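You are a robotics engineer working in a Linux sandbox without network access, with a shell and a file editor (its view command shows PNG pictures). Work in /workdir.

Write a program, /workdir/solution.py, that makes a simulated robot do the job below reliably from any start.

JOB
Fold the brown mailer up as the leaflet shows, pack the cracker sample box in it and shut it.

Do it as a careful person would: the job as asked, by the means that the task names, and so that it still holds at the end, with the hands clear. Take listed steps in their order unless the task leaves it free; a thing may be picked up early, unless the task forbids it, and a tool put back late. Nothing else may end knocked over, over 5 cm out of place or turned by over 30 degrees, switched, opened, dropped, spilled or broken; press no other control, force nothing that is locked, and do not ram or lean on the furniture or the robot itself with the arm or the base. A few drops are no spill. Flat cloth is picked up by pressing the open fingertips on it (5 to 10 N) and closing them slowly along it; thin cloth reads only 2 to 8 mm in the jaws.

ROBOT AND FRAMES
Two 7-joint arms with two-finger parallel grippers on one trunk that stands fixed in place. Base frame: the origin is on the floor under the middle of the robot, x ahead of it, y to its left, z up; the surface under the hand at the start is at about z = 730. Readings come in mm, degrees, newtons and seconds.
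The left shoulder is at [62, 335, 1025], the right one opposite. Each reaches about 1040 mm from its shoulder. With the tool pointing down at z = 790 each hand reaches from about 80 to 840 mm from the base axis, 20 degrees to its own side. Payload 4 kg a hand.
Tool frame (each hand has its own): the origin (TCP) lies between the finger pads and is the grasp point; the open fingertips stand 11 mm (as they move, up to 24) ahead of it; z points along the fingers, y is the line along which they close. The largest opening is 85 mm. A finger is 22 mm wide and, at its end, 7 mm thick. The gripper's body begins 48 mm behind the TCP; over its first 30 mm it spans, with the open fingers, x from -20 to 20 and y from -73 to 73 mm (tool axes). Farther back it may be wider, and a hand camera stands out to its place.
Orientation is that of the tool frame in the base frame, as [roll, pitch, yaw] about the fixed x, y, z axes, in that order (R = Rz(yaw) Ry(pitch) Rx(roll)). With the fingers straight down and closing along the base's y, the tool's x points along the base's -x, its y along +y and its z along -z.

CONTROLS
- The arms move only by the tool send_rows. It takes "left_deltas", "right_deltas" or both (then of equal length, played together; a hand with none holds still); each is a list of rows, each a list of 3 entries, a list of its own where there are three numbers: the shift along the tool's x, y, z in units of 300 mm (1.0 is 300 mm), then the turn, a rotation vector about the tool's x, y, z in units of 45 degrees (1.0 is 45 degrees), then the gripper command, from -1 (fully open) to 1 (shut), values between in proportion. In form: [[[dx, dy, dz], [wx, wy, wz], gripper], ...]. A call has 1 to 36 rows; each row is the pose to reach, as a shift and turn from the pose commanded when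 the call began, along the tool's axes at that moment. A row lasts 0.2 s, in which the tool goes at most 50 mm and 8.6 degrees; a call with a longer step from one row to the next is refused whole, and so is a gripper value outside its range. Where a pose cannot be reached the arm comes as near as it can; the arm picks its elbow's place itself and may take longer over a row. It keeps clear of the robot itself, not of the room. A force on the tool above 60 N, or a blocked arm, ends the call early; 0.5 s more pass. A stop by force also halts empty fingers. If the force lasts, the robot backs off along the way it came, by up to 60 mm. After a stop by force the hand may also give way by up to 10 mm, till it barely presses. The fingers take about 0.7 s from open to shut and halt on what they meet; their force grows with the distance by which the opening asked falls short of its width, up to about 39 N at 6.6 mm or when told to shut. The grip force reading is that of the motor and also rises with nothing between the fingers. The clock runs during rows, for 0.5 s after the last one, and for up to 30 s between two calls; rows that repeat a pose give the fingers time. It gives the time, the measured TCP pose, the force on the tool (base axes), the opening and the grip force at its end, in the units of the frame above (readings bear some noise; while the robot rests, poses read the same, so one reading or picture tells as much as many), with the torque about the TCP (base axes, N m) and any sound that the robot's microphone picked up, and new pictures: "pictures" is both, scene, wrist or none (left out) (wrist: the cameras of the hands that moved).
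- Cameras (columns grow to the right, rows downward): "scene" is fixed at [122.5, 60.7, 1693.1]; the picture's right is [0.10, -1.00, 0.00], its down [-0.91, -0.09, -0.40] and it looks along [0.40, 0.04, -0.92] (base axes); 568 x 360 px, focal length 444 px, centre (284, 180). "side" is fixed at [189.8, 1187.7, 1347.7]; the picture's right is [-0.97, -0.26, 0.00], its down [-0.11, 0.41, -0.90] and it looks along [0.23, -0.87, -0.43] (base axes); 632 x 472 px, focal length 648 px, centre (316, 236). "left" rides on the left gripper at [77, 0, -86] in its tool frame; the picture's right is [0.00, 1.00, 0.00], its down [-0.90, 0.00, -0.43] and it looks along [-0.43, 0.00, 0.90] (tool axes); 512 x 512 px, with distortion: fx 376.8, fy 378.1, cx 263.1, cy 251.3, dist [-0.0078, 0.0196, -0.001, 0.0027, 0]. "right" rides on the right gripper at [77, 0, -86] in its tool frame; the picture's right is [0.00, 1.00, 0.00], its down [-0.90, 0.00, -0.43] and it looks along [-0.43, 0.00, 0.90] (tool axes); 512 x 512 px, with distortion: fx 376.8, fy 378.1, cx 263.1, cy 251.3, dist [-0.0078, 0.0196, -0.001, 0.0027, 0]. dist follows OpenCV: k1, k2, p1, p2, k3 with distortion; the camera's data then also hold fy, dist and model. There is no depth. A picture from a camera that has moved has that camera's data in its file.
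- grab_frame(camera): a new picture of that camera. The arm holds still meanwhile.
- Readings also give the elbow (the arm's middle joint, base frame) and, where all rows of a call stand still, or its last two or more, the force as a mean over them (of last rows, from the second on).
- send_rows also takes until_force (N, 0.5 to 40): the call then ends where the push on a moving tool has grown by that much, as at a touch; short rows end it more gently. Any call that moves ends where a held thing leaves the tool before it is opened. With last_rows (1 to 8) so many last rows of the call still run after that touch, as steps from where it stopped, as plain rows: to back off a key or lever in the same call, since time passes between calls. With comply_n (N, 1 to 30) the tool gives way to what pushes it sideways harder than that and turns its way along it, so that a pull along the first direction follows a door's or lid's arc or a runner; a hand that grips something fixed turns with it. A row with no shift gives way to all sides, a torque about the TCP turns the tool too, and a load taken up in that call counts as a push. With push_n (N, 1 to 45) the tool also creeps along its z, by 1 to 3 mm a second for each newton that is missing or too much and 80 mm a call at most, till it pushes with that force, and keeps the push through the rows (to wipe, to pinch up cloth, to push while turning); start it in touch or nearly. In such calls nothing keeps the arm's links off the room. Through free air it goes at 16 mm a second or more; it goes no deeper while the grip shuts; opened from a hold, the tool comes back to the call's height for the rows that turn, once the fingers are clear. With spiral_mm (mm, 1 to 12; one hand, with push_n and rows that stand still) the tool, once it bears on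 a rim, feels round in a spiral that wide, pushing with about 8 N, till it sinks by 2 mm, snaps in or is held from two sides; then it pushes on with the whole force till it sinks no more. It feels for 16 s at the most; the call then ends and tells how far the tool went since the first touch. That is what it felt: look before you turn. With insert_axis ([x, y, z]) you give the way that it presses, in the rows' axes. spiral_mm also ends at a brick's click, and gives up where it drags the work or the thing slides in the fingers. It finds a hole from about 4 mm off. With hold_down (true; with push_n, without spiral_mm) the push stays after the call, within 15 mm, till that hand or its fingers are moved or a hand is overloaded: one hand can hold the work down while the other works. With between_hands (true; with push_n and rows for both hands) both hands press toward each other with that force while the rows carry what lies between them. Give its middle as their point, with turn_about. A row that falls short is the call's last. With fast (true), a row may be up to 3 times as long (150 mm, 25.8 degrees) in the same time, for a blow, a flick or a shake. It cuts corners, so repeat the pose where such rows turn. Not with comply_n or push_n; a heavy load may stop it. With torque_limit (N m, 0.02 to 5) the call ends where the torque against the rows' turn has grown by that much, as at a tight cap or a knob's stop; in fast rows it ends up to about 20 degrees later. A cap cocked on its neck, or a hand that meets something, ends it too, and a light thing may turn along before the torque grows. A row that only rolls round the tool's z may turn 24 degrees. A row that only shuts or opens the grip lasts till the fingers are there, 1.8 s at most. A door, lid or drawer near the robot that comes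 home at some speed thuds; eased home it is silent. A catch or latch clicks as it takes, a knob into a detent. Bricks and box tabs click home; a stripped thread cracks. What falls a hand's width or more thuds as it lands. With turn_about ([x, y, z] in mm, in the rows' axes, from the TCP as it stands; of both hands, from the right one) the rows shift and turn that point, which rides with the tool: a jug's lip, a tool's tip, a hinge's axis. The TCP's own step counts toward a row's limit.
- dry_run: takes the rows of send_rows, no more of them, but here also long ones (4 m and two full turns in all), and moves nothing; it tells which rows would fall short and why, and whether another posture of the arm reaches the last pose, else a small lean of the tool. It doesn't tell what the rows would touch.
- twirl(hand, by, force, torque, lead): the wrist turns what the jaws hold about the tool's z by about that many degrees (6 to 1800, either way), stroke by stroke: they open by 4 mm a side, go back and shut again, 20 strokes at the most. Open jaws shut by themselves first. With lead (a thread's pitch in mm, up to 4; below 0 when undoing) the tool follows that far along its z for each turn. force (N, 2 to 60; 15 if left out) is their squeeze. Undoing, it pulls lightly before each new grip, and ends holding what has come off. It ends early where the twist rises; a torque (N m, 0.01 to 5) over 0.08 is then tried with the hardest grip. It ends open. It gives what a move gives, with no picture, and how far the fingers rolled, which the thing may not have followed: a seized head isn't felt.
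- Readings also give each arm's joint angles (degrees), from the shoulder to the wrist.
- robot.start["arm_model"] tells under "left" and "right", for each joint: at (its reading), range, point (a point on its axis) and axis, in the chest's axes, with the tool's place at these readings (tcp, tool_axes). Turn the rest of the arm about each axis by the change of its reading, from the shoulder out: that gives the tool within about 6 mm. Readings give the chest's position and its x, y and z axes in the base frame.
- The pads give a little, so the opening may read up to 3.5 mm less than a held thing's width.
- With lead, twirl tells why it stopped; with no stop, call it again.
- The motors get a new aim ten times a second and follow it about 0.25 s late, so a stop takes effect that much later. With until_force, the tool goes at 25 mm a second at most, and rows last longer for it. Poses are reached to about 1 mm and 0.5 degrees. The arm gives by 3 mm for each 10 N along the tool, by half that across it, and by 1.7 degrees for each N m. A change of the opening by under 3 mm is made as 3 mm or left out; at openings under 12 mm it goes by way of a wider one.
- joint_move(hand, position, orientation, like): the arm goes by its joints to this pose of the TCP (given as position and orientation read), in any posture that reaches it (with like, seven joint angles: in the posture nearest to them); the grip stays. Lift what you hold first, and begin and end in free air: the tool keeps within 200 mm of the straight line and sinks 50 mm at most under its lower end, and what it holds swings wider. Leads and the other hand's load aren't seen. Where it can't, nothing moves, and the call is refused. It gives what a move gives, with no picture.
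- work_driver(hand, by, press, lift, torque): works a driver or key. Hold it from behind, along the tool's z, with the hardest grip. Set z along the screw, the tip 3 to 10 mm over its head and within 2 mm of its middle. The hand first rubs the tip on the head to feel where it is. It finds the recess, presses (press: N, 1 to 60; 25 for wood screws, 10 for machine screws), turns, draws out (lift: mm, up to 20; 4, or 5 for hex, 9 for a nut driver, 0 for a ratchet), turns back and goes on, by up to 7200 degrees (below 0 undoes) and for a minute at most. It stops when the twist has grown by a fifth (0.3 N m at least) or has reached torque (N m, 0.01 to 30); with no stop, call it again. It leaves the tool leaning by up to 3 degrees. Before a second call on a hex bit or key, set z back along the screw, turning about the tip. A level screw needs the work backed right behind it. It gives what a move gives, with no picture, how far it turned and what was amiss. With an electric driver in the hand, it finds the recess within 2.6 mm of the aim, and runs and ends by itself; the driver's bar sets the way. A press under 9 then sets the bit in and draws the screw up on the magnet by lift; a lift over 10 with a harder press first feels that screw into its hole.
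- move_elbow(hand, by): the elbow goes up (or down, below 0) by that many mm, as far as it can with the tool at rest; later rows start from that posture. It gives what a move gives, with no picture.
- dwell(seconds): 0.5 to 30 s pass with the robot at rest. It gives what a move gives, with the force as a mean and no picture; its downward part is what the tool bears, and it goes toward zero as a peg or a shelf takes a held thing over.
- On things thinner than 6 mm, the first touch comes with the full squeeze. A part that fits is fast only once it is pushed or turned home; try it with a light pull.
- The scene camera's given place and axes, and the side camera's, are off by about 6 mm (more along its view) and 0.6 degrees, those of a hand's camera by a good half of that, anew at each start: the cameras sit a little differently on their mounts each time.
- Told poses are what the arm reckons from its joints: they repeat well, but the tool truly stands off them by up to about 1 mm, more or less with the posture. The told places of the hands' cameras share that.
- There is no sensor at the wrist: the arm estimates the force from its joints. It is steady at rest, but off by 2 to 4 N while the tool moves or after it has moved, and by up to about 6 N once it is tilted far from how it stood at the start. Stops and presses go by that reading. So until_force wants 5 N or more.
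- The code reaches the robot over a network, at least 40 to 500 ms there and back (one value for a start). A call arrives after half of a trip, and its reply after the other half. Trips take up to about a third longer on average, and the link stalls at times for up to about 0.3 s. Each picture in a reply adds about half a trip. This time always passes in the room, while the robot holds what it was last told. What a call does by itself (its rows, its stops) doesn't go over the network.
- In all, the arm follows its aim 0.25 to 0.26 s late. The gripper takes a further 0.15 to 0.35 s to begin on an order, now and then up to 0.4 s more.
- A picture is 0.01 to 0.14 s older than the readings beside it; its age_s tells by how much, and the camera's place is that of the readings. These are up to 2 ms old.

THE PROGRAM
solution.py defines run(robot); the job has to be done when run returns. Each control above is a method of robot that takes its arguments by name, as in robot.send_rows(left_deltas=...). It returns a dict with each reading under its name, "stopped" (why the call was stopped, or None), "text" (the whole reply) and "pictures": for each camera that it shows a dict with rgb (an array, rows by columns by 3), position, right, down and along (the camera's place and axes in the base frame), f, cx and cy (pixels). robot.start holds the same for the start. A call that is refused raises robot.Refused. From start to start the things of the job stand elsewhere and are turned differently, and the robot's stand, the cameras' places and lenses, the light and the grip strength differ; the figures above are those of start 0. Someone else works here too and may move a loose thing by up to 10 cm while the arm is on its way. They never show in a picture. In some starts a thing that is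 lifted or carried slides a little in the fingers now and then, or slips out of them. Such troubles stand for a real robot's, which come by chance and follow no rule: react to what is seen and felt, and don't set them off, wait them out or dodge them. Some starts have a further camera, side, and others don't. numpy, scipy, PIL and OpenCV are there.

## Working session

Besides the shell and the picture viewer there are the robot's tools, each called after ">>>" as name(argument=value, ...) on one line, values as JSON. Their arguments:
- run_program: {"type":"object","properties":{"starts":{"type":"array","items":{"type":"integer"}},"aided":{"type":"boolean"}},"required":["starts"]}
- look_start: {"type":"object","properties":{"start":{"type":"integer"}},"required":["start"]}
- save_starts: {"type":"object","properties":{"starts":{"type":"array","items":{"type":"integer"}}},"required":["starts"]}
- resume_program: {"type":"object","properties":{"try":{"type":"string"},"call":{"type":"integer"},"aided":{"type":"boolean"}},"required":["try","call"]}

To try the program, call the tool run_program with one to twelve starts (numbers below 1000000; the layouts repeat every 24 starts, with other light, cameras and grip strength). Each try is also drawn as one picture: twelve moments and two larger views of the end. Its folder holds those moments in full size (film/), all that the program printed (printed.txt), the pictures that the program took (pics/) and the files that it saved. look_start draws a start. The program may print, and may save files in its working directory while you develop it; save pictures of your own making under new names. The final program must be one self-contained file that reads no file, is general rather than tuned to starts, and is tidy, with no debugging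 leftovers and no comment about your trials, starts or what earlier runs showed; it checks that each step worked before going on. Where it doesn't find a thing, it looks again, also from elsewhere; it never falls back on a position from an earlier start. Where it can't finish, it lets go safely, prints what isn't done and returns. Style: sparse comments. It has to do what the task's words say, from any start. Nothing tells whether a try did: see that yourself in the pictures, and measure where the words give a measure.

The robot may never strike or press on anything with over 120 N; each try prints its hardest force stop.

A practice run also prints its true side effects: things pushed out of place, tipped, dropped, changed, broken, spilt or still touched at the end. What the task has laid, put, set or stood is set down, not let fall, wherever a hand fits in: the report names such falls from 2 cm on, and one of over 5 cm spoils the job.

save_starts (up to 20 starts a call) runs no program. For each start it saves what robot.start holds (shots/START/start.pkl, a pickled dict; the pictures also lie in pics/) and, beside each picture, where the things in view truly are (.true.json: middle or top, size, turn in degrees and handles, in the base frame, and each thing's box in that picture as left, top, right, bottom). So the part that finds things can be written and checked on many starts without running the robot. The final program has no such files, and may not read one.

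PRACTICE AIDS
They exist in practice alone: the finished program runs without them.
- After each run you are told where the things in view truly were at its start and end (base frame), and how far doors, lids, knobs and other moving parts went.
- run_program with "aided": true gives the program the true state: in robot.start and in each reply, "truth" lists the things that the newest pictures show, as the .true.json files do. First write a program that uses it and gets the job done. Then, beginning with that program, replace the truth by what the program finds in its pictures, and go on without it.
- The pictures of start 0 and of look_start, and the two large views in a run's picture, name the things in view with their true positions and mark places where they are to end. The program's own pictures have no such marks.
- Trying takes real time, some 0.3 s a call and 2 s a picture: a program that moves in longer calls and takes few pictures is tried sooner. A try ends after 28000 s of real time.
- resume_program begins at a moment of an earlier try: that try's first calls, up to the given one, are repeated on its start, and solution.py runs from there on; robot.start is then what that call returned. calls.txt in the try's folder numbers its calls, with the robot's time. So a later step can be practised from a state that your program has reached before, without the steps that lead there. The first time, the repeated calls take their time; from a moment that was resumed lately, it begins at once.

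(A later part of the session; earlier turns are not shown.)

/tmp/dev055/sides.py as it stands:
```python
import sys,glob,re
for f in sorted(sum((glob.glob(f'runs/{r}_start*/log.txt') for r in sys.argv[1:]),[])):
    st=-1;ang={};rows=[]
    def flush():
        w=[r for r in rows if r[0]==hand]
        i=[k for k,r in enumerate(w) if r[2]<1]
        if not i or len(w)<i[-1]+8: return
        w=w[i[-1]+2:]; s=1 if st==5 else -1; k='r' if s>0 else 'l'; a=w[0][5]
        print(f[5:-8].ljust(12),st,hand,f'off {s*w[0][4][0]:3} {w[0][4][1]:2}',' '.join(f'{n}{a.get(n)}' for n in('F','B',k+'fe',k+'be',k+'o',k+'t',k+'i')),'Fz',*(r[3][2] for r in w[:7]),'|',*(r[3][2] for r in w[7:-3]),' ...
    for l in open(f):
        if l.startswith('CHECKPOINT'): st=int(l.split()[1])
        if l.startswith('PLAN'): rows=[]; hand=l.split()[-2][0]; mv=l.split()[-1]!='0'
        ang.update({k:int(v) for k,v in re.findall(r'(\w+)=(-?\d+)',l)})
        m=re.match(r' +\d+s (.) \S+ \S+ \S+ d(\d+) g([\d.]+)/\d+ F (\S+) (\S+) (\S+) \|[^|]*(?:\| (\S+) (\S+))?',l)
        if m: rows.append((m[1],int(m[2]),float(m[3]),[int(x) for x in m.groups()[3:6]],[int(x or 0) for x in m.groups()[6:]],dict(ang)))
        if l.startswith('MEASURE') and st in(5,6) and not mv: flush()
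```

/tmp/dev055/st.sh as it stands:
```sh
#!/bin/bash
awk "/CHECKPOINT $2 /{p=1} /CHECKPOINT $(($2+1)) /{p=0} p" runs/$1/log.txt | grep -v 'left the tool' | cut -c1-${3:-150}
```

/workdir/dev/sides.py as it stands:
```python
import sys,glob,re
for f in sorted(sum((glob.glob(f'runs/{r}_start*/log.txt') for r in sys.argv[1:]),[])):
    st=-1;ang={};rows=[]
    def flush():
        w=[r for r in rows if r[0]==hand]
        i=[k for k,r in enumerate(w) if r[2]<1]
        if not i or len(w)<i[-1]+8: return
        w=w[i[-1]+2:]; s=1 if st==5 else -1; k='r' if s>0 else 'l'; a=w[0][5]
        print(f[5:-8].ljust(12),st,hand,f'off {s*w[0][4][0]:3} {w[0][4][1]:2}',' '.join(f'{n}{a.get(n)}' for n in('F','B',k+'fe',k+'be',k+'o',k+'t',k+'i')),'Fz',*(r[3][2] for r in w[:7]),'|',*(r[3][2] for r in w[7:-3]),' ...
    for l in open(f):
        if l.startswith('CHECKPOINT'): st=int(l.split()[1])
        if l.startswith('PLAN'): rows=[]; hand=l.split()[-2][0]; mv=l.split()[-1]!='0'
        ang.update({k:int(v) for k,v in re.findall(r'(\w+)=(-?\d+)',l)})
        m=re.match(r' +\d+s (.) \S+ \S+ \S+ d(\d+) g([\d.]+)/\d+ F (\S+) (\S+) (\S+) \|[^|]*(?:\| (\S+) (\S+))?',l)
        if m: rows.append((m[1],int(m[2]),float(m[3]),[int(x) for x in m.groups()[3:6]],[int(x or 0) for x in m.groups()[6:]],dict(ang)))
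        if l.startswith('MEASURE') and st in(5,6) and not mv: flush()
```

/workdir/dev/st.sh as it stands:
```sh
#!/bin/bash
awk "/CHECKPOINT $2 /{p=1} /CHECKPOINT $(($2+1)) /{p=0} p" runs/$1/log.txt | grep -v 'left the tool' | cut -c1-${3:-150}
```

>>> run_program(starts=[1340,1264,1293,1301,1374,1409,1426,1443], aided=true)

```text
start 1340: the program ran to its end; ended at 595 s after 336 calls; force stops 0; side effects: none; picture: runs/063_start1340/film.png
truly, at the start (base frame, mm): brown mailer middle [634.0, -165.0, 731.0], turned -66.0 degrees; cracker sample box middle [387.0, -286.0, 744.0], turned -164.0 degrees; brown mailer inside top [638.0, -163.0, 733.0], turned -66.0 degrees; brown mailer left front ear middle [505.0, -89.0, 731.0], turned to -0.0 degrees (shut 90.0, open 0.0); brown mailer left inner wall middle [559.0, 3.0, 731.0], turned to 0.0 degrees (shut 90.0, open 0.0); brown mailer left wall top middle [571.0, -23.0, 731.0], turned to 0.0 degrees (shut 90.0, open 0.0); brown mailer left outer wall middle [583.0, -51.0, 731.0], turned to 0.0 degrees (shut 90.0, open 0.0); brown mailer front wall middle [554.0, -201.0, 731.0], turned to 0.0 degrees (shut 90.0, open 0.0); brown mailer left back ear middle [664.0, -18.0, 731.0], turned to 0.0 degrees (shut 90.0, open 0.0); brown mailer right front ear middle [604.0, -312.0, 731.0], turned to -0.0 degrees (shut 90.0, open 0.0); mailer leaflet middle [799.0, -446.0, 863.0], turned -149.0 degrees
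truly, at the end (base frame, mm): brown mailer middle [641.0, -128.0, 731.0], turned -91.0 degrees; cracker sample box middle [387.0, -286.0, 744.0], turned -164.0 degrees; brown mailer inside top [645.0, -128.0, 733.0], turned -91.0 degrees; brown mailer right lid wing middle [732.0, -236.0, 838.0], turned to 0.0 degrees (shut 90.0, open 0.0); brown mailer left lid wing middle [737.0, -23.0, 838.0], turned to 0.0 degrees (shut 90.0, open 0.0); brown mailer right wall top middle [639.0, -223.0, 785.0], turned to 79.9 degrees (shut 90.0, open 0.0); brown mailer left wall top middle [643.0, -33.0, 785.0], turned to 79.1 degrees (shut 90.0, open 0.0); brown mailer tuck flap middle [776.0, -131.0, 908.0], turned to -1.1 degrees (shut 90.0, open 0.0); brown mailer right front ear middle [605.0, -222.0, 757.0], turned to 89.5 degrees (shut 90.0, open 0.0); brown mailer right outer wall middle [639.0, -226.0, 758.0], turned to 89.6 degrees (shut 90.0, open 0.0); brown mailer right inner wall middle [639.0, -219.0, 760.0], turned to 99.2 degrees (shut 90.0, open 0.0); brown mailer left front ear middle [609.0, -32.0, 757.0], turned to 89.5 degrees (shut 90.0, open 0.0); brown mailer left outer wall middle [643.0, -29.0, 758.0], turned to 89.6 degrees (shut 90.0, open 0.0); brown mailer left inner wall middle [643.0, -36.0, 760.0], turned to 100.0 degrees (shut 90.0, open 0.0); brown mailer right back ear middle [674.0, -224.0, 757.0], turned to 89.5 degrees (shut 90.0, open 0.0); brown mailer lid middle [734.0, -130.0, 836.0], turned to -29.4 degrees (shut 90.0, open 0.0)
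truly, parts that move: brown mailer left front ear turns from 90 (shut) to 0 (open) degrees: -0 at the start, -73.8 to 152.8 on the way, 89.5 at the end; brown mailer left inner wall turns from 90 (shut) to 0 (open) degrees: 0 at the start, 0 to 139.4 on the way, 100 at the end; brown mailer left wall top turns from 90 (shut) to 0 (open) degrees: 0 at the start, 0 to 80.5 on the way, 79.1 at the end; brown mailer left outer wall turns from 90 (shut) to 0 (open) degrees: 0 at the start, 0 to 90.7 on the way, 89.6 at the end; brown mailer front wall turns from 90 (shut) to 0 (open) degrees: 0 at the start, 0 to 159.5 on the way, 90.3 at the end; brown mailer left back ear turns from 90 (shut) to 0 (open) degrees: 0 at the start, -47.4 to 142.6 on the way, 89.5 at the end; brown mailer right front ear turns from 90 (shut) to 0 (open) degrees: -0 at the start, -73.8 to 153.2 on the way, 89.5 at the end; brown mailer right inner wall turns from 90 (shut) to 0 (open) degrees: 0 at the start, 0 to 130.3 on the way, 99.2 at the end
Stopped: dev stop. Not done: pack the cracker box, bend the right wing in, bend the left wing in, bend the tuck flap in, shut the lid.

start 1264: the program ran to its end; ended at 512 s after 262 calls; force stops 0; side effects: none; picture: runs/063_start1264/film.png
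truly, at the start (base frame, mm): brown mailer middle [543.0, 148.0, 731.0], turned -44.0 degrees; cracker sample box middle [643.0, -156.0, 744.0], turned -42.0 degrees; brown mailer inside top [546.0, 150.0, 733.0], turned -44.0 degrees; brown mailer left inner wall middle [411.0, 276.0, 731.0], turned to 0.0 degrees (shut 90.0, open 0.0); brown mailer left wall top middle [432.0, 256.0, 731.0], turned to 0.0 degrees (shut 90.0, open 0.0); brown mailer left back ear middle [516.0, 295.0, 731.0], turned to 0.0 degrees (shut 90.0, open 0.0); brown mailer left outer wall middle [454.0, 235.0, 731.0], turned to 0.0 degrees (shut 90.0, open 0.0); brown mailer left front ear middle [395.0, 171.0, 731.0], turned to -0.0 degrees (shut 90.0, open 0.0); brown mailer left lid wing middle [590.0, 348.0, 731.0], turned to 0.0 degrees (shut 90.0, open 0.0); brown mailer back wall middle [605.0, 211.0, 731.0], turned to -0.0 degrees (shut 90.0, open 0.0); brown mailer lid middle [665.0, 272.0, 731.0], turned to -0.0 degrees (shut 90.0, open 0.0); brown mailer front wall middle [482.0, 85.0, 731.0], turned to 0.0 degrees (shut 90.0, open 0.0); brown mailer right front ear middle [570.0, 0.0, 731.0], turned to -0.0 degrees (shut 90.0, open 0.0); brown mailer tuck flap middle [723.0, 332.0, 731.0], turned to -0.0 degrees (shut 90.0, open 0.0); brown mailer right back ear middle [691.0, 124.0, 731.0], turned to 0.0 degrees (shut 90.0, open 0.0); brown mailer right outer wall middle [632.0, 60.0, 731.0], turned to 0.0 degrees (shut 90.0, open 0.0)
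truly, at the end (base frame, mm): brown mailer middle [490.0, -4.0, 731.0], turned -91.0 degrees; cracker sample box middle [643.0, -156.0, 744.0], turned -42.0 degrees; brown mailer inside top [494.0, -4.0, 733.0], turned -91.0 degrees; brown mailer right lid wing middle [585.0, -111.0, 836.0], turned to 0.0 degrees (shut 90.0, open 0.0); brown mailer left lid wing middle [589.0, 101.0, 836.0], turned to 0.0 degrees (shut 90.0, open 0.0); brown mailer tuck flap middle [632.0, -6.0, 903.0], turned to -1.0 degrees (shut 90.0, open 0.0); brown mailer right wall top middle [489.0, -99.0, 785.0], turned to 79.4 degrees (shut 90.0, open 0.0); brown mailer left wall top middle [492.0, 92.0, 785.0], turned to 78.3 degrees (shut 90.0, open 0.0); brown mailer lid middle [586.0, -5.0, 834.0], turned to -32.6 degrees (shut 90.0, open 0.0); brown mailer right outer wall middle [489.0, -102.0, 758.0], turned to 89.6 degrees (shut 90.0, open 0.0); brown mailer right inner wall middle [489.0, -95.0, 760.0], turned to 99.7 degrees (shut 90.0, open 0.0); brown mailer left outer wall middle [492.0, 95.0, 758.0], turned to 89.6 degrees (shut 90.0, open 0.0); brown mailer left inner wall middle [492.0, 88.0, 760.0], turned to 100.8 degrees (shut 90.0, open 0.0); brown mailer right front ear middle [454.0, -98.0, 757.0], turned to 89.5 degrees (shut 90.0, open 0.0); brown mailer left front ear middle [457.0, 92.0, 757.0], turned to 89.5 degrees (shut 90.0, open 0.0); brown mailer right back ear middle [524.0, -99.0, 757.0], turned to 89.5 degrees (shut 90.0, open 0.0)
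truly, parts that move: brown mailer left inner wall turns from 90 (shut) to 0 (open) degrees: 0 at the start, 0 to 140.7 on the way, 100.8 at the end; brown mailer left wall top turns from 90 (shut) to 0 (open) degrees: 0 at the start, 0 to 81.1 on the way, 78.3 at the end; brown mailer left back ear turns from 90 (shut) to 0 (open) degrees: 0 at the start, -64.6 to 145.5 on the way, 89.5 at the end; brown mailer left outer wall turns from 90 (shut) to 0 (open) degrees: 0 at the start, 0 to 90.6 on the way, 89.6 at the end; brown mailer left front ear turns from 90 (shut) to 0 (open) degrees: -0 at the start, -54.2 to 150.1 on the way, 89.5 at the end; brown mailer left lid wing turns from 90 (shut) to 0 (open) degrees: 0 at the start, 0 to 0 on the way, 0 at the end; brown mailer back wall turns from 90 (shut) to 0 (open) degrees: -0 at the start, -0 to 156.8 on the way, 89.1 at the end; brown mailer lid turns from 90 (shut) to 0 (open) degrees: -0 at the start, -67.2 to 56 on the way, -32.6 at the end
Stopped: dev stop. Not done: pack the cracker box, bend the right wing in, bend the left wing in, bend the tuck flap in, shut the lid.

start 1293: the program ran to its end; ended at 969 s after 530 calls; force stops 0; side effects: none; picture: runs/063_start1293/film.png
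truly, at the start (base frame, mm): brown mailer middle [619.0, 154.0, 731.0], turned -115.0 degrees; cracker sample box middle [584.0, -157.0, 744.0], turned 109.0 degrees; brown mailer inside top [623.0, 152.0, 733.0], turned -115.0 degrees; brown mailer right inner wall middle [542.0, -13.0, 731.0], turned to 0.0 degrees (shut 90.0, open 0.0); brown mailer right wall top middle [555.0, 13.0, 731.0], turned to 0.0 degrees (shut 90.0, open 0.0); brown mailer left front ear middle [592.0, 301.0, 731.0], turned to -0.0 degrees (shut 90.0, open 0.0); brown mailer front wall middle [540.0, 191.0, 731.0], turned to 0.0 degrees (shut 90.0, open 0.0); brown mailer right outer wall middle [567.0, 41.0, 731.0], turned to 0.0 degrees (shut 90.0, open 0.0); brown mailer right back ear middle [647.0, 7.0, 731.0], turned to 0.0 degrees (shut 90.0, open 0.0); brown mailer right front ear middle [490.0, 79.0, 731.0], turned to -0.0 degrees (shut 90.0, open 0.0); brown mailer right lid wing middle [735.0, -16.0, 731.0], turned to 0.0 degrees (shut 90.0, open 0.0); brown mailer left outer wall middle [672.0, 268.0, 731.0], turned to 0.0 degrees (shut 90.0, open 0.0); brown mailer left wall top middle [684.0, 295.0, 731.0], turned to 0.0 degrees (shut 90.0, open 0.0); brown mailer left inner wall middle [696.0, 321.0, 731.0], turned to 0.0 degrees (shut 90.0, open 0.0); mailer leaflet middle [869.0, -247.0, 863.0], turned -129.0 degrees; brown mailer back wall middle [699.0, 117.0, 731.0], turned to -0.0 degrees (shut 90.0, open 0.0)
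truly, at the end (base frame, mm): brown mailer middle [608.0, 95.0, 731.0], turned -91.0 degrees; cracker sample box middle [500.0, -199.0, 744.0], turned 140.0 degrees; brown mailer inside top [612.0, 95.0, 733.0], turned -91.0 degrees; brown mailer right lid wing middle [719.0, -13.0, 830.0], turned to 0.0 degrees (shut 90.0, open 0.0); brown mailer left lid wing middle [723.0, 199.0, 830.0], turned to 0.2 degrees (shut 90.0, open 0.0); brown mailer right inner wall middle [604.0, -62.0, 765.0], turned to 79.1 degrees (shut 90.0, open 0.0); brown mailer right front ear middle [568.0, -9.0, 758.0], turned to 69.4 degrees (shut 90.0, open 0.0); brown mailer left front ear middle [573.0, 193.0, 758.0], turned to 85.8 degrees (shut 90.0, open 0.0); brown mailer right back ear middle [646.0, -4.0, 762.0], turned to 81.7 degrees (shut 90.0, open 0.0); brown mailer left back ear middle [650.0, 194.0, 762.0], turned to 80.6 degrees (shut 90.0, open 0.0); brown mailer right wall top middle [605.0, -59.0, 738.0], turned to 6.4 degrees (shut 90.0, open 0.0); brown mailer left inner wall middle [611.0, 279.0, 732.0], turned to -0.0 degrees (shut 90.0, open 0.0); brown mailer left wall top middle [611.0, 250.0, 732.0], turned to -0.0 degrees (shut 90.0, open 0.0); brown mailer right outer wall middle [605.0, -30.0, 734.0], turned to 6.3 degrees (shut 90.0, open 0.0); brown mailer left outer wall middle [610.0, 220.0, 732.0], turned to 0.0 degrees (shut 90.0, open 0.0); brown mailer tuck flap middle [775.0, 92.0, 889.0], turned to -1.0 degrees (shut 90.0, open 0.0)
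truly, parts that move: brown mailer right inner wall turns from 90 (shut) to 0 (open) degrees: 0 at the start, 0 to 154.8 on the way, 79.1 at the end; brown mailer right wall top turns from 90 (shut) to 0 (open) degrees: 0 at the start, -0.2 to 25.9 on the way, 6.4 at the end; brown mailer left front ear turns from 90 (shut) to 0 (open) degrees: -0 at the start, -53.3 to 152.8 on the way, 85.8 at the end; brown mailer front wall turns from 90 (shut) to 0 (open) degrees: 0 at the start, 0 to 153.2 on the way, 86.3 at the end; brown mailer right outer wall turns from 90 (shut) to 0 (open) degrees: 0 at the start, -0.1 to 39.7 on the way, 6.3 at the end; brown mailer right back ear turns from 90 (shut) to 0 (open) degrees: 0 at the start, -53.6 to 144.4 on the way, 81.7 at the end; brown mailer right front ear turns from 90 (shut) to 0 (open) degrees: -0 at the start, -53.3 to 151.9 on the way, 69.4 at the end; brown mailer right lid wing turns from 90 (shut) to 0 (open) degrees: 0 at the start, 0 to 0 on the way, 0 at the end
Stopped: could not roll the right wall over and lock it. Not done: roll the right wall over and lock it, roll the left wall over and lock it, pack the cracker box, bend the right wing in, bend the left wing in, bend the tuck flap in, shut the lid.

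start 1301: the program ran to its end; ended at 868 s after 459 calls; force stops 0; side effects: none; picture: runs/063_start1301/film.png
truly, at the start (base frame, mm): brown mailer middle [601.0, -102.0, 731.0], turned -83.0 degrees; cracker sample box middle [317.0, -142.0, 744.0], turned -154.0 degrees; brown mailer inside top [605.0, -101.0, 733.0], turned -83.0 degrees; brown mailer left inner wall middle [580.0, 81.0, 731.0], turned to 0.0 degrees (shut 90.0, open 0.0); brown mailer left wall top middle [583.0, 52.0, 731.0], turned to 0.0 degrees (shut 90.0, open 0.0); brown mailer left outer wall middle [587.0, 22.0, 731.0], turned to 0.0 degrees (shut 90.0, open 0.0); brown mailer left front ear middle [501.0, 10.0, 731.0], turned to -0.0 degrees (shut 90.0, open 0.0); brown mailer left back ear middle [673.0, 29.0, 731.0], turned to 0.0 degrees (shut 90.0, open 0.0); brown mailer right front ear middle [528.0, -233.0, 731.0], turned to -0.0 degrees (shut 90.0, open 0.0); brown mailer front wall middle [514.0, -112.0, 731.0], turned to 0.0 degrees (shut 90.0, open 0.0); brown mailer left lid wing middle [764.0, 24.0, 731.0], turned to 0.0 degrees (shut 90.0, open 0.0); brown mailer right wall top middle [618.0, -256.0, 731.0], turned to 0.0 degrees (shut 90.0, open 0.0); brown mailer right outer wall middle [615.0, -226.0, 731.0], turned to 0.0 degrees (shut 90.0, open 0.0); brown mailer right inner wall middle [622.0, -285.0, 731.0], turned to 0.0 degrees (shut 90.0, open 0.0); brown mailer back wall middle [688.0, -92.0, 731.0], turned to -0.0 degrees (shut 90.0, open 0.0); mailer leaflet middle [692.0, -435.0, 863.0], turned -154.0 degrees
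truly, at the end (base frame, mm): brown mailer middle [612.0, -28.0, 731.0], turned -112.0 degrees; cracker sample box middle [317.0, -142.0, 744.0], turned -154.0 degrees; brown mailer inside top [616.0, -29.0, 733.0], turned -112.0 degrees; brown mailer right lid wing middle [676.0, -169.0, 829.0], turned to 0.0 degrees (shut 90.0, open 0.0); brown mailer right inner wall middle [553.0, -170.0, 765.0], turned to 84.0 degrees (shut 90.0, open 0.0); brown mailer tuck flap middle [768.0, -92.0, 888.0], turned to -0.8 degrees (shut 90.0, open 0.0); brown mailer left front ear middle [615.0, 77.0, 759.0], turned to 83.9 degrees (shut 90.0, open 0.0); brown mailer right back ear middle [611.0, -133.0, 761.0], turned to 82.8 degrees (shut 90.0, open 0.0); brown mailer lid middle [716.0, -70.0, 827.0], turned to -32.6 degrees (shut 90.0, open 0.0); brown mailer right front ear middle [537.0, -109.0, 759.0], turned to 70.3 degrees (shut 90.0, open 0.0); brown mailer right wall top middle [553.0, -170.0, 738.0], turned to 7.9 degrees (shut 90.0, open 0.0); brown mailer left lid wing middle [757.0, 28.0, 829.0], turned to 0.0 degrees (shut 90.0, open 0.0); brown mailer right outer wall middle [565.0, -143.0, 734.0], turned to 6.0 degrees (shut 90.0, open 0.0); brown mailer front wall middle [553.0, -3.0, 758.0], turned to 85.9 degrees (shut 90.0, open 0.0); brown mailer left back ear middle [686.0, 48.0, 761.0], turned to 83.5 degrees (shut 90.0, open 0.0); mailer leaflet middle [692.0, -435.0, 863.0], turned -154.0 degrees
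truly, parts that move: brown mailer left inner wall turns from 90 (shut) to 0 (open) degrees: 0 at the start, 0 to 0 on the way, 0 at the end; brown mailer left wall top turns from 90 (shut) to 0 (open) degrees: 0 at the start, 0 to 0 on the way, 0 at the end; brown mailer left outer wall turns from 90 (shut) to 0 (open) degrees: 0 at the start, 0 to 1.1 on the way, 0 at the end; brown mailer left front ear turns from 90 (shut) to 0 (open) degrees: -0 at the start, -46.6 to 149.5 on the way, 83.9 at the end; brown mailer left back ear turns from 90 (shut) to 0 (open) degrees: 0 at the start, -66.8 to 148 on the way, 83.5 at the end; brown mailer right front ear turns from 90 (shut) to 0 (open) degrees: -0 at the start, -46.6 to 150.9 on the way, 70.3 at the end; brown mailer front wall turns from 90 (shut) to 0 (open) degrees: 0 at the start, 0 to 151.3 on the way, 85.9 at the end; brown mailer left lid wing turns from 90 (shut) to 0 (open) degrees: 0 at the start, 0 to 0.1 on the way, 0 at the end
Stopped: could not roll the right wall over and lock it. Not done: roll the right wall over and lock it, roll the left wall over and lock it, pack the cracker box, bend the right wing in, bend the left wing in, bend the tuck flap in, shut the lid.

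start 1374: the program ran to its end; ended at 607 s after 272 calls; force stops 0; side effects: none; picture: runs/063_start1374/film.png
truly, at the start (base frame, mm): brown mailer middle [328.0, 171.0, 731.0], turned -97.0 degrees; cracker sample box middle [387.0, -169.0, 744.0], turned 165.0 degrees; brown mailer inside top [332.0, 170.0, 733.0], turned -97.0 degrees; brown mailer left lid wing middle [515.0, 256.0, 731.0], turned to 0.0 degrees (shut 90.0, open 0.0); brown mailer left back ear middle [428.0, 282.0, 731.0], turned to 0.0 degrees (shut 90.0, open 0.0); brown mailer left inner wall middle [349.0, 354.0, 731.0], turned to 0.0 degrees (shut 90.0, open 0.0); brown mailer left wall top middle [345.0, 324.0, 731.0], turned to 0.0 degrees (shut 90.0, open 0.0); brown mailer left outer wall middle [342.0, 295.0, 731.0], turned to 0.0 degrees (shut 90.0, open 0.0); brown mailer right inner wall middle [307.0, -12.0, 731.0], turned to 0.0 degrees (shut 90.0, open 0.0); brown mailer right back ear middle [400.0, 39.0, 731.0], turned to 0.0 degrees (shut 90.0, open 0.0); brown mailer right wall top middle [310.0, 17.0, 731.0], turned to 0.0 degrees (shut 90.0, open 0.0); brown mailer right outer wall middle [313.0, 46.0, 731.0], turned to 0.0 degrees (shut 90.0, open 0.0); brown mailer lid middle [501.0, 151.0, 731.0], turned to -0.0 degrees (shut 90.0, open 0.0); brown mailer back wall middle [415.0, 160.0, 731.0], turned to -0.0 degrees (shut 90.0, open 0.0); brown mailer right lid wing middle [491.0, 45.0, 731.0], turned to 0.0 degrees (shut 90.0, open 0.0); brown mailer tuck flap middle [583.0, 141.0, 731.0], turned to -0.0 degrees (shut 90.0, open 0.0)
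truly, at the end (base frame, mm): brown mailer middle [550.0, 32.0, 731.0], turned -89.0 degrees; cracker sample box middle [387.0, -169.0, 744.0], turned 165.0 degrees; brown mailer inside top [554.0, 32.0, 733.0], turned -89.0 degrees; brown mailer left lid wing middle [637.0, 135.0, 842.0], turned to 40.8 degrees (shut 90.0, open 0.0); brown mailer right lid wing middle [652.0, -73.0, 834.0], turned to 0.0 degrees (shut 90.0, open 0.0); brown mailer right wall top middle [552.0, -64.0, 785.0], turned to 78.7 degrees (shut 90.0, open 0.0); brown mailer left wall top middle [548.0, 127.0, 785.0], turned to 79.2 degrees (shut 90.0, open 0.0); brown mailer tuck flap middle [698.0, 35.0, 899.0], turned to -1.0 degrees (shut 90.0, open 0.0); brown mailer right outer wall middle [552.0, -67.0, 758.0], turned to 89.6 degrees (shut 90.0, open 0.0); brown mailer right front ear middle [518.0, -64.0, 757.0], turned to 89.5 degrees (shut 90.0, open 0.0); brown mailer right inner wall middle [552.0, -60.0, 760.0], turned to 100.3 degrees (shut 90.0, open 0.0); brown mailer left outer wall middle [548.0, 130.0, 758.0], turned to 89.6 degrees (shut 90.0, open 0.0); brown mailer left inner wall middle [549.0, 123.0, 760.0], turned to 99.9 degrees (shut 90.0, open 0.0); brown mailer left front ear middle [514.0, 126.0, 757.0], turned to 89.5 degrees (shut 90.0, open 0.0); brown mailer lid middle [648.0, 34.0, 833.0], turned to -35.4 degrees (shut 90.0, open 0.0); brown mailer left back ear middle [583.0, 127.0, 757.0], turned to 89.5 degrees (shut 90.0, open 0.0)
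truly, parts that move: brown mailer left lid wing turns from 90 (shut) to 0 (open) degrees: 0 at the start, 0 to 76.5 on the way, 40.8 at the end; brown mailer left back ear turns from 90 (shut) to 0 (open) degrees: 0 at the start, -68.9 to 147.9 on the way, 89.5 at the end; brown mailer left inner wall turns from 90 (shut) to 0 (open) degrees: 0 at the start, 0 to 140.5 on the way, 99.9 at the end; brown mailer left wall top turns from 90 (shut) to 0 (open) degrees: 0 at the start, 0 to 80.6 on the way, 79.2 at the end; brown mailer left outer wall turns from 90 (shut) to 0 (open) degrees: 0 at the start, 0 to 90.6 on the way, 89.6 at the end; brown mailer right inner wall turns from 90 (shut) to 0 (open) degrees: 0 at the start, 0 to 139.5 on the way, 100.3 at the end; brown mailer right back ear turns from 90 (shut) to 0 (open) degrees: 0 at the start, -68.9 to 147.2 on the way, 89.5 at the end; brown mailer right wall top turns from 90 (shut) to 0 (open) degrees: 0 at the start, 0 to 80.3 on the way, 78.7 at the end
Stopped: dev stop. Not done: pack the cracker box, bend the right wing in, bend the left wing in, bend the tuck flap in, shut the lid.

start 1409: the program ran to its end; ended at 982 s after 480 calls; force stops 0; side effects: none; picture: runs/063_start1409/film.png
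truly, at the start (base frame, mm): brown mailer middle [370.0, 137.0, 731.0], turned -132.0 degrees; cracker sample box middle [349.0, -134.0, 744.0], turned 156.0 degrees; brown mailer inside top [373.0, 135.0, 733.0], turned -132.0 degrees; brown mailer left inner wall middle [494.0, 273.0, 731.0], turned to 0.0 degrees (shut 90.0, open 0.0); brown mailer left wall top middle [474.0, 252.0, 731.0], turned to 0.0 degrees (shut 90.0, open 0.0); brown mailer tuck flap middle [560.0, -36.0, 731.0], turned to -0.0 degrees (shut 90.0, open 0.0); brown mailer right lid wing middle [429.0, -60.0, 731.0], turned to 0.0 degrees (shut 90.0, open 0.0); brown mailer left outer wall middle [454.0, 230.0, 731.0], turned to 0.0 degrees (shut 90.0, open 0.0); brown mailer left front ear middle [388.0, 286.0, 731.0], turned to -0.0 degrees (shut 90.0, open 0.0); brown mailer lid middle [499.0, 20.0, 731.0], turned to -0.0 degrees (shut 90.0, open 0.0); brown mailer left back ear middle [516.0, 169.0, 731.0], turned to 0.0 degrees (shut 90.0, open 0.0); brown mailer right back ear middle [352.0, -11.0, 731.0], turned to 0.0 degrees (shut 90.0, open 0.0); brown mailer back wall middle [435.0, 78.0, 731.0], turned to -0.0 degrees (shut 90.0, open 0.0); brown mailer left lid wing middle [572.0, 97.0, 731.0], turned to 0.0 degrees (shut 90.0, open 0.0); brown mailer front wall middle [305.0, 196.0, 731.0], turned to 0.0 degrees (shut 90.0, open 0.0); mailer leaflet middle [805.0, 163.0, 863.0], turned -99.0 degrees
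truly, at the end (base frame, mm): brown mailer middle [546.0, 35.0, 732.0], turned -91.0 degrees; cracker sample box middle [349.0, -134.0, 744.0], turned 156.0 degrees; brown mailer inside top [550.0, 35.0, 733.0], turned -91.0 degrees; brown mailer right lid wing middle [660.0, -73.0, 828.0], turned to -0.0 degrees (shut 90.0, open 0.0); brown mailer left lid wing middle [662.0, 140.0, 828.0], turned to 0.0 degrees (shut 90.0, open 0.0); brown mailer right inner wall middle [544.0, -122.0, 765.0], turned to 79.1 degrees (shut 90.0, open 0.0); brown mailer right front ear middle [508.0, -69.0, 757.0], turned to 70.0 degrees (shut 90.0, open 0.0); brown mailer left front ear middle [512.0, 132.0, 757.0], turned to 85.8 degrees (shut 90.0, open 0.0); brown mailer left back ear middle [588.0, 133.0, 762.0], turned to 81.4 degrees (shut 90.0, open 0.0); brown mailer right back ear middle [585.0, -64.0, 762.0], turned to 82.3 degrees (shut 90.0, open 0.0); brown mailer right wall top middle [544.0, -120.0, 738.0], turned to 7.4 degrees (shut 90.0, open 0.0); brown mailer tuck flap middle [717.0, 33.0, 887.0], turned to -1.0 degrees (shut 90.0, open 0.0); brown mailer left inner wall middle [548.0, 219.0, 732.0], turned to -0.0 degrees (shut 90.0, open 0.0); brown mailer left wall top middle [548.0, 189.0, 732.0], turned to 0.1 degrees (shut 90.0, open 0.0); brown mailer right outer wall middle [544.0, -90.0, 734.0], turned to 5.9 degrees (shut 90.0, open 0.0); brown mailer lid middle [660.0, 33.0, 827.0], turned to -31.2 degrees (shut 90.0, open 0.0)
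truly, parts that move: brown mailer left inner wall turns from 90 (shut) to 0 (open) degrees: 0 at the start, 0 to 0 on the way, -0 at the end; brown mailer left wall top turns from 90 (shut) to 0 (open) degrees: 0 at the start, 0 to 0.2 on the way, 0.1 at the end; brown mailer tuck flap turns from 90 (shut) to 0 (open) degrees: -0 at the start, -8.4 to 6.1 on the way, -1 at the end; brown mailer right lid wing turns from 90 (shut) to 0 (open) degrees: 0 at the start, 0 to 0 on the way, -0 at the end; brown mailer left outer wall turns from 90 (shut) to 0 (open) degrees: 0 at the start, 0 to 0.3 on the way, -0 at the end; brown mailer left front ear turns from 90 (shut) to 0 (open) degrees: -0 at the start, -68.9 to 152 on the way, 85.8 at the end; brown mailer lid turns from 90 (shut) to 0 (open) degrees: -0 at the start, -61.4 to 55.8 on the way, -31.2 at the end; brown mailer left back ear turns from 90 (shut) to 0 (open) degrees: 0 at the start, -49.1 to 144.8 on the way, 81.4 at the end
Stopped: could not roll the right wall over and lock it. Not done: roll the right wall over and lock it, roll the left wall over and lock it, pack the cracker box, bend the right wing in, bend the left wing in, bend the tuck flap in, shut the lid.

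start 1426: the program ran to its end; ended at 1071 s after 548 calls; force stops 0; side effects: none; picture: runs/063_start1426/film.png
truly, at the start (base frame, mm): brown mailer middle [485.0, 226.0, 731.0], turned -124.0 degrees; cracker sample box middle [457.0, -42.0, 744.0], turned 147.0 degrees; brown mailer inside top [488.0, 224.0, 733.0], turned -124.0 degrees; brown mailer left inner wall middle [588.0, 379.0, 731.0], turned to 0.0 degrees (shut 90.0, open 0.0); brown mailer left wall top middle [571.0, 354.0, 731.0], turned to 0.0 degrees (shut 90.0, open 0.0); brown mailer left front ear middle [481.0, 375.0, 731.0], turned to -0.0 degrees (shut 90.0, open 0.0); brown mailer right inner wall middle [382.0, 73.0, 731.0], turned to 0.0 degrees (shut 90.0, open 0.0); brown mailer right wall top middle [399.0, 97.0, 731.0], turned to 0.0 degrees (shut 90.0, open 0.0); brown mailer left outer wall middle [555.0, 330.0, 731.0], turned to 0.0 degrees (shut 90.0, open 0.0); brown mailer right outer wall middle [415.0, 122.0, 731.0], turned to 0.0 degrees (shut 90.0, open 0.0); brown mailer right back ear middle [489.0, 76.0, 731.0], turned to 0.0 degrees (shut 90.0, open 0.0); brown mailer right front ear middle [345.0, 173.0, 731.0], turned to -0.0 degrees (shut 90.0, open 0.0); brown mailer left back ear middle [625.0, 279.0, 731.0], turned to 0.0 degrees (shut 90.0, open 0.0); brown mailer right lid wing middle [572.0, 39.0, 731.0], turned to 0.0 degrees (shut 90.0, open 0.0); brown mailer front wall middle [412.0, 275.0, 731.0], turned to 0.0 degrees (shut 90.0, open 0.0); brown mailer back wall middle [558.0, 177.0, 731.0], turned to -0.0 degrees (shut 90.0, open 0.0)
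truly, at the end (base frame, mm): brown mailer middle [585.0, 37.0, 731.0], turned -101.0 degrees; cracker sample box middle [359.0, 63.0, 744.0], turned -124.0 degrees; brown mailer inside top [589.0, 36.0, 733.0], turned -101.0 degrees; brown mailer right lid wing middle [679.0, -89.0, 828.0], turned to 0.0 degrees (shut 90.0, open 0.0); brown mailer right inner wall middle [556.0, -115.0, 764.0], turned to 83.2 degrees (shut 90.0, open 0.0); brown mailer left lid wing middle [718.0, 120.0, 828.0], turned to 0.0 degrees (shut 90.0, open 0.0); brown mailer left front ear middle [568.0, 139.0, 757.0], turned to 84.9 degrees (shut 90.0, open 0.0); brown mailer right back ear middle [607.0, -68.0, 762.0], turned to 82.1 degrees (shut 90.0, open 0.0); brown mailer right front ear middle [531.0, -57.0, 757.0], turned to 75.2 degrees (shut 90.0, open 0.0); brown mailer tuck flap middle [753.0, 5.0, 887.0], turned to -0.9 degrees (shut 90.0, open 0.0); brown mailer right wall top middle [556.0, -115.0, 738.0], turned to 7.8 degrees (shut 90.0, open 0.0); brown mailer left back ear middle [644.0, 127.0, 762.0], turned to 80.8 degrees (shut 90.0, open 0.0); brown mailer lid middle [697.0, 16.0, 827.0], turned to -29.5 degrees (shut 90.0, open 0.0); brown mailer right outer wall middle [562.0, -86.0, 734.0], turned to 5.8 degrees (shut 90.0, open 0.0); brown mailer left inner wall middle [619.0, 218.0, 732.0], turned to -0.0 degrees (shut 90.0, open 0.0); brown mailer left wall top middle [613.0, 189.0, 732.0], turned to 0.1 degrees (shut 90.0, open 0.0)
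truly, parts that move: brown mailer left inner wall turns from 90 (shut) to 0 (open) degrees: 0 at the start, 0 to 0 on the way, -0 at the end; brown mailer left wall top turns from 90 (shut) to 0 (open) degrees: 0 at the start, 0 to 0.2 on the way, 0.1 at the end; brown mailer left front ear turns from 90 (shut) to 0 (open) degrees: -0 at the start, -73 to 149.6 on the way, 84.9 at the end; brown mailer right inner wall turns from 90 (shut) to 0 (open) degrees: 0 at the start, 0 to 154.7 on the way, 83.2 at the end; brown mailer right wall top turns from 90 (shut) to 0 (open) degrees: 0 at the start, 0 to 25.9 on the way, 7.8 at the end; brown mailer left outer wall turns from 90 (shut) to 0 (open) degrees: 0 at the start, 0 to 0.8 on the way, 0 at the end; brown mailer right outer wall turns from 90 (shut) to 0 (open) degrees: 0 at the start, -0.1 to 36.1 on the way, 5.8 at the end; brown mailer right back ear turns from 90 (shut) to 0 (open) degrees: 0 at the start, -39.3 to 145.9 on the way, 82.1 at the end
Stopped: could not roll the right wall over and lock it. Not done: roll the right wall over and lock it, roll the left wall over and lock it, pack the cracker box, bend the right wing in, bend the left wing in, bend the tuck flap in, shut the lid.

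start 1443: the program ran to its end; ended at 1052 s after 470 calls; force stops 0; side effects: none; picture: runs/063_start1443/film.png
truly, at the start (base frame, mm): brown mailer middle [573.0, 224.0, 731.0], turned 6.0 degrees; cracker sample box middle [415.0, 1.0, 744.0], turned -88.0 degrees; brown mailer inside top [572.0, 228.0, 733.0], turned 6.0 degrees; brown mailer lid middle [553.0, 397.0, 731.0], turned to -0.0 degrees (shut 90.0, open 0.0); brown mailer tuck flap middle [544.0, 479.0, 731.0], turned to 0.0 degrees (shut 90.0, open 0.0); brown mailer left lid wing middle [447.0, 387.0, 731.0], turned to 0.0 degrees (shut 90.0, open 0.0); brown mailer back wall middle [563.0, 311.0, 731.0], turned to -0.0 degrees (shut 90.0, open 0.0); brown mailer right lid wing middle [658.0, 411.0, 731.0], turned to 0.0 degrees (shut 90.0, open 0.0); brown mailer left back ear middle [442.0, 296.0, 731.0], turned to 0.0 degrees (shut 90.0, open 0.0); brown mailer right back ear middle [684.0, 324.0, 731.0], turned to 0.0 degrees (shut 90.0, open 0.0); brown mailer left outer wall middle [448.0, 210.0, 731.0], turned to 0.0 degrees (shut 90.0, open 0.0); brown mailer left wall top middle [419.0, 206.0, 731.0], turned to 0.0 degrees (shut 90.0, open 0.0); brown mailer right outer wall middle [697.0, 238.0, 731.0], turned to 0.0 degrees (shut 90.0, open 0.0); brown mailer left inner wall middle [390.0, 203.0, 731.0], turned to 0.0 degrees (shut 90.0, open 0.0); brown mailer right wall top middle [726.0, 241.0, 731.0], turned to 0.0 degrees (shut 90.0, open 0.0); brown mailer left front ear middle [461.0, 124.0, 731.0], turned to -0.0 degrees (shut 90.0, open 0.0)
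truly, at the end (base frame, mm): brown mailer middle [637.0, 124.0, 731.0], turned -111.0 degrees; cracker sample box middle [415.0, 1.0, 744.0], turned -88.0 degrees; brown mailer inside top [641.0, 122.0, 733.0], turned -111.0 degrees; brown mailer right lid wing middle [709.0, -17.0, 828.0], turned to -0.0 degrees (shut 90.0, open 0.0); brown mailer right inner wall middle [582.0, -22.0, 765.0], turned to 80.7 degrees (shut 90.0, open 0.0); brown mailer left front ear middle [638.0, 225.0, 757.0], turned to 89.4 degrees (shut 90.0, open 0.0); brown mailer right back ear middle [641.0, 17.0, 762.0], turned to 83.2 degrees (shut 90.0, open 0.0); brown mailer tuck flap middle [799.0, 63.0, 885.0], turned to -0.9 degrees (shut 90.0, open 0.0); brown mailer right front ear middle [567.0, 40.0, 757.0], turned to 72.4 degrees (shut 90.0, open 0.0); brown mailer right wall top middle [583.0, -21.0, 738.0], turned to 6.7 degrees (shut 90.0, open 0.0); brown mailer lid middle [745.0, 83.0, 826.0], turned to -31.8 degrees (shut 90.0, open 0.0); brown mailer right outer wall middle [593.0, 7.0, 735.0], turned to 6.5 degrees (shut 90.0, open 0.0); brown mailer left lid wing middle [783.0, 182.0, 828.0], turned to 0.0 degrees (shut 90.0, open 0.0); brown mailer front wall middle [579.0, 145.0, 758.0], turned to 88.9 degrees (shut 90.0, open 0.0); brown mailer left back ear middle [710.0, 202.0, 762.0], turned to 80.4 degrees (shut 90.0, open 0.0); mailer leaflet middle [827.0, -104.0, 863.0], turned -123.0 degrees
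truly, parts that move: brown mailer lid turns from 90 (shut) to 0 (open) degrees: -0 at the start, -64.8 to 56.1 on the way, -31.8 at the end; brown mailer tuck flap turns from 90 (shut) to 0 (open) degrees: 0 at the start, -8.5 to 6 on the way, -0.9 at the end; brown mailer left lid wing turns from 90 (shut) to 0 (open) degrees: 0 at the start, 0 to 0 on the way, 0 at the end; brown mailer back wall turns from 90 (shut) to 0 (open) degrees: -0 at the start, -0 to 155.4 on the way, 77.5 at the end; brown mailer right lid wing turns from 90 (shut) to 0 (open) degrees: 0 at the start, 0 to 0 on the way, -0 at the end; brown mailer left back ear turns from 90 (shut) to 0 (open) degrees: 0 at the start, -59.8 to 142.8 on the way, 80.4 at the end; brown mailer right back ear turns from 90 (shut) to 0 (open) degrees: 0 at the start, -59.8 to 146.7 on the way, 83.2 at the end; brown mailer left outer wall turns from 90 (shut) to 0 (open) degrees: 0 at the start, 0 to 1 on the way, 0.1 at the end
Stopped: could not roll the right wall over and lock it. Not done: roll the right wall over and lock it, roll the left wall over and lock it, pack the cracker box, bend the right wing in, bend the left wing in, bend the tuck flap in, shut the lid.
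```

```bash
cd /workdir && grep -H "injection" runs/063_*/log.txt | cut -c6-; python3 dev/sides.py 063 | cut -c1-75 | awk '{k=$1$2; if(c[k]++<3) print}'; dev/st.sh 063_start1301 5 120 | grep -A14 -E "s r 22[0-9] 3[0-9] 1[0-9] |try 1" | head -60
```

```text
063_start1264/log.txt:The injection: 0
063_start1293/log.txt:The injection: 1
063_start1301/log.txt:The injection: 2
063_start1340/log.txt:The injection: 0
063_start1374/log.txt:The injection: 2
063_start1409/log.txt:The injection: 1
063_start1426/log.txt:The injection: 2
063_start1443/log.txt:The injection: 1
063_start1264 5 r off  -2  1 F87 B84 rfe86 rbe81 ro36 rt12 ri81 Fz -1 -2 -1
063_start1264 6 l off  -2  2 F87 B88 lfe85 lbe84 lo39 lt10 li82 Fz 4 2 4 3 
063_start1293 5 r off  -4  1 F87 B82 rfe86 rbe82 ro14 rt8 ri147 Fz 1 0 0 -1
063_start1293 5 r off  -1  1 F87 B82 rfe86 rbe82 ro10 rt12 ri96 Fz -2 -2 0 
063_start1293 5 r off   0  1 F87 B82 rfe97 rbe100 ro8 rt9 ri102 Fz -2 -2 -1
063_start1301 5 r off  -2  1 F86 B84 rfe85 rbe83 ro13 rt9 ri148 Fz -2 -1 -2
063_start1301 5 r off   1  1 F91 B82 rfe85 rbe90 ro9 rt12 ri100 Fz -2 -2 -2
063_start1301 5 r off   1  0 F92 B82 rfe85 rbe89 ro8 rt13 ri99 Fz -2 -3 -2 
063_start1340 5 r off  -2  1 F90 B82 rfe86 rbe80 ro36 rt11 ri83 Fz 2 1 1 3 
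063_start1340 6 l off  -5  1 F90 B87 lfe86 lbe82 lo33 lt14 li82 Fz 2 2 14 5
063_start1374 5 r off  -4  2 F87 B84 rfe86 rbe88 ro78 rt8 ri95 Fz 2 1 2 0 2
063_start1374 6 l off  -2  2 F87 B88 lfe84 lbe84 lo36 lt12 li84 Fz 0 0 -1 2
063_start1409 5 r off  -3  1 F90 B82 rfe86 rbe82 ro16 rt8 ri146 Fz 2 2 2 1 
063_start1409 5 r off   0  1 F92 B84 rfe86 rbe89 ro8 rt12 ri98 Fz 1 0 1 1 0
063_start1409 5 r off   0  1 F92 B80 rfe86 rbe87 ro10 rt10 ri96 Fz 2 1 2 1 
063_start1426 5 r off  -7  2 F90 B81 rfe86 rbe82 ro15 rt12 ri142 Fz 4 1 0 1
063_start1426 5 r off  -1  1 F90 B81 rfe86 rbe82 ro8 rt12 ri97 Fz 3 4 2 2 1
063_start1426 5 r off   0  1 F92 B78 rfe86 rbe87 ro8 rt10 ri99 Fz 2 2 2 3 1
063_start1443 5 r off  -3  0 F79 B81 rfe85 rbe83 ro17 rt14 ri142 Fz 1 2 1 2
063_start1443 5 r off   0  0 F90 B78 rfe85 rbe83 ro9 rt12 ri98 Fz 1 0 2 2 1
063_start1443 5 r off  -1  0 F92 B78 rfe82 rbe88 ro8 rt9 ri102 Fz 2 2 1 0 1
  379s r 226 36 16 d0 g0.0/20 F 0 -2 -4 | rt=1 ri=32 | -2 1 0 
  382s r 130 36 80 d0 g0.0/20 F 2 -2 -3 | ro=37 rt=11 ri=64 | -2 1 0 
  386s r 104 36 53 d0 g44.4/1 F 0 -3 0 | ro=17 rt=9 ri=131 | -2 1 0 
  388s r 85 35 47 d1 g44.0/0 F 0 -2 -2 | ro=13 ri=148 | -2 1 0 
  389s r 84 34 48 d1 g44.0/0 F -2 1 -1 | rt=7 ri=145 | -2 1 0 
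  390s r 83 33 46 d1 g40.0/0 F -2 2 -2 |  | -2 1 0 
  392s r 83 32 42 d1 g33.2/0 F -1 4 -1 | ri=143 | -2 1 0 
  393s r 88 32 34 d1 g24.4/0 F -4 3 0 | rbe=85 ro=10 ri=150 | -2 1 0 
  394s r 92 32 27 d1 g14.8/0 F -3 1 0 | ro=7 rt=10 ri=155 | -2 1 0 
  396s r 95 32 25 d1 g8.0/0 F -3 4 1 | ro=9 rt=12 | -2 1 0 
  398s r 95 32 15 d3 g7.6/0 F -3 5 5 | ro=6 rt=24 | -2 1 0 
  400s r 95 32 14 d8 g8.0/0 F -3 7 12 |  | -2 1 0 
  402s r 96 32 13 d11 g8.0/0 F -3 7 17 |  | -2 1 0 
  404s r 95 32 13 d14 g8.0/0 F -2 8 22 | F=88 ro=2 | -2 1 0 
  405s r 96 33 12 d17 g8.0/0 F -3 10 25 | ro=-0 | -2 1 0 
--
PLAN roll the right wall over and lock it try 1 strain 0.01 [ 610.7  -26.4 -110.4] right 0
CHECK 453s [ 610.8  -26.3 -110.5] 0.80 err 1.6 0.7 0.3 
  454s l -2 -1 80 d1 g30.0/0 F 2 1 -2 |  | 1 1 0 
  457s l -2 -1 16 d1 g30.0/0 F 1 1 2 |  | 1 1 0 
  459s l -1 0 7 d31 g32.4/5 F 2 0 36 |  | 1 1 0 
CHECK 460s [ 610.7  -26.7 -110.5] 0.75 err 1.2 0.7 0.3 
  467s r 131 36 58 d1 g0.0/14 F 0 -4 -2 | ro=9 ri=100 | 1 1 0 
  468s r 131 35 55 d2 g14.8/0 F -1 -3 -2 |  | 1 1 0 
  469s r 130 35 53 d2 g28.8/0 F -1 -4 -2 |  | 1 1 0 
  471s r 130 36 51 d1 g44.0/0 F -1 -2 -2 | ro=6 ri=98 | 1 1 0 
  472s r 105 35 52 d1 g44.0/0 F -1 -2 -2 | ro=11 rt=16 ri=125 | 1 1 0 
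  473s r 87 35 48 d2 g44.0/0 F 0 -2 -2 | rbe=85 ri=139 | 1 1 0 
  476s r 84 33 48 d1 g44.0/0 F 0 0 -2 | ro=8 ri=131 | 1 1 0 
  477s r 83 33 46 d1 g40.0/0 F -1 1 -2 | rbe=88 rt=12 ri=94 | 1 1 0 
  478s r 83 31 42 d1 g33.2/0 F -2 2 -1 |  | 1 1 0 
```

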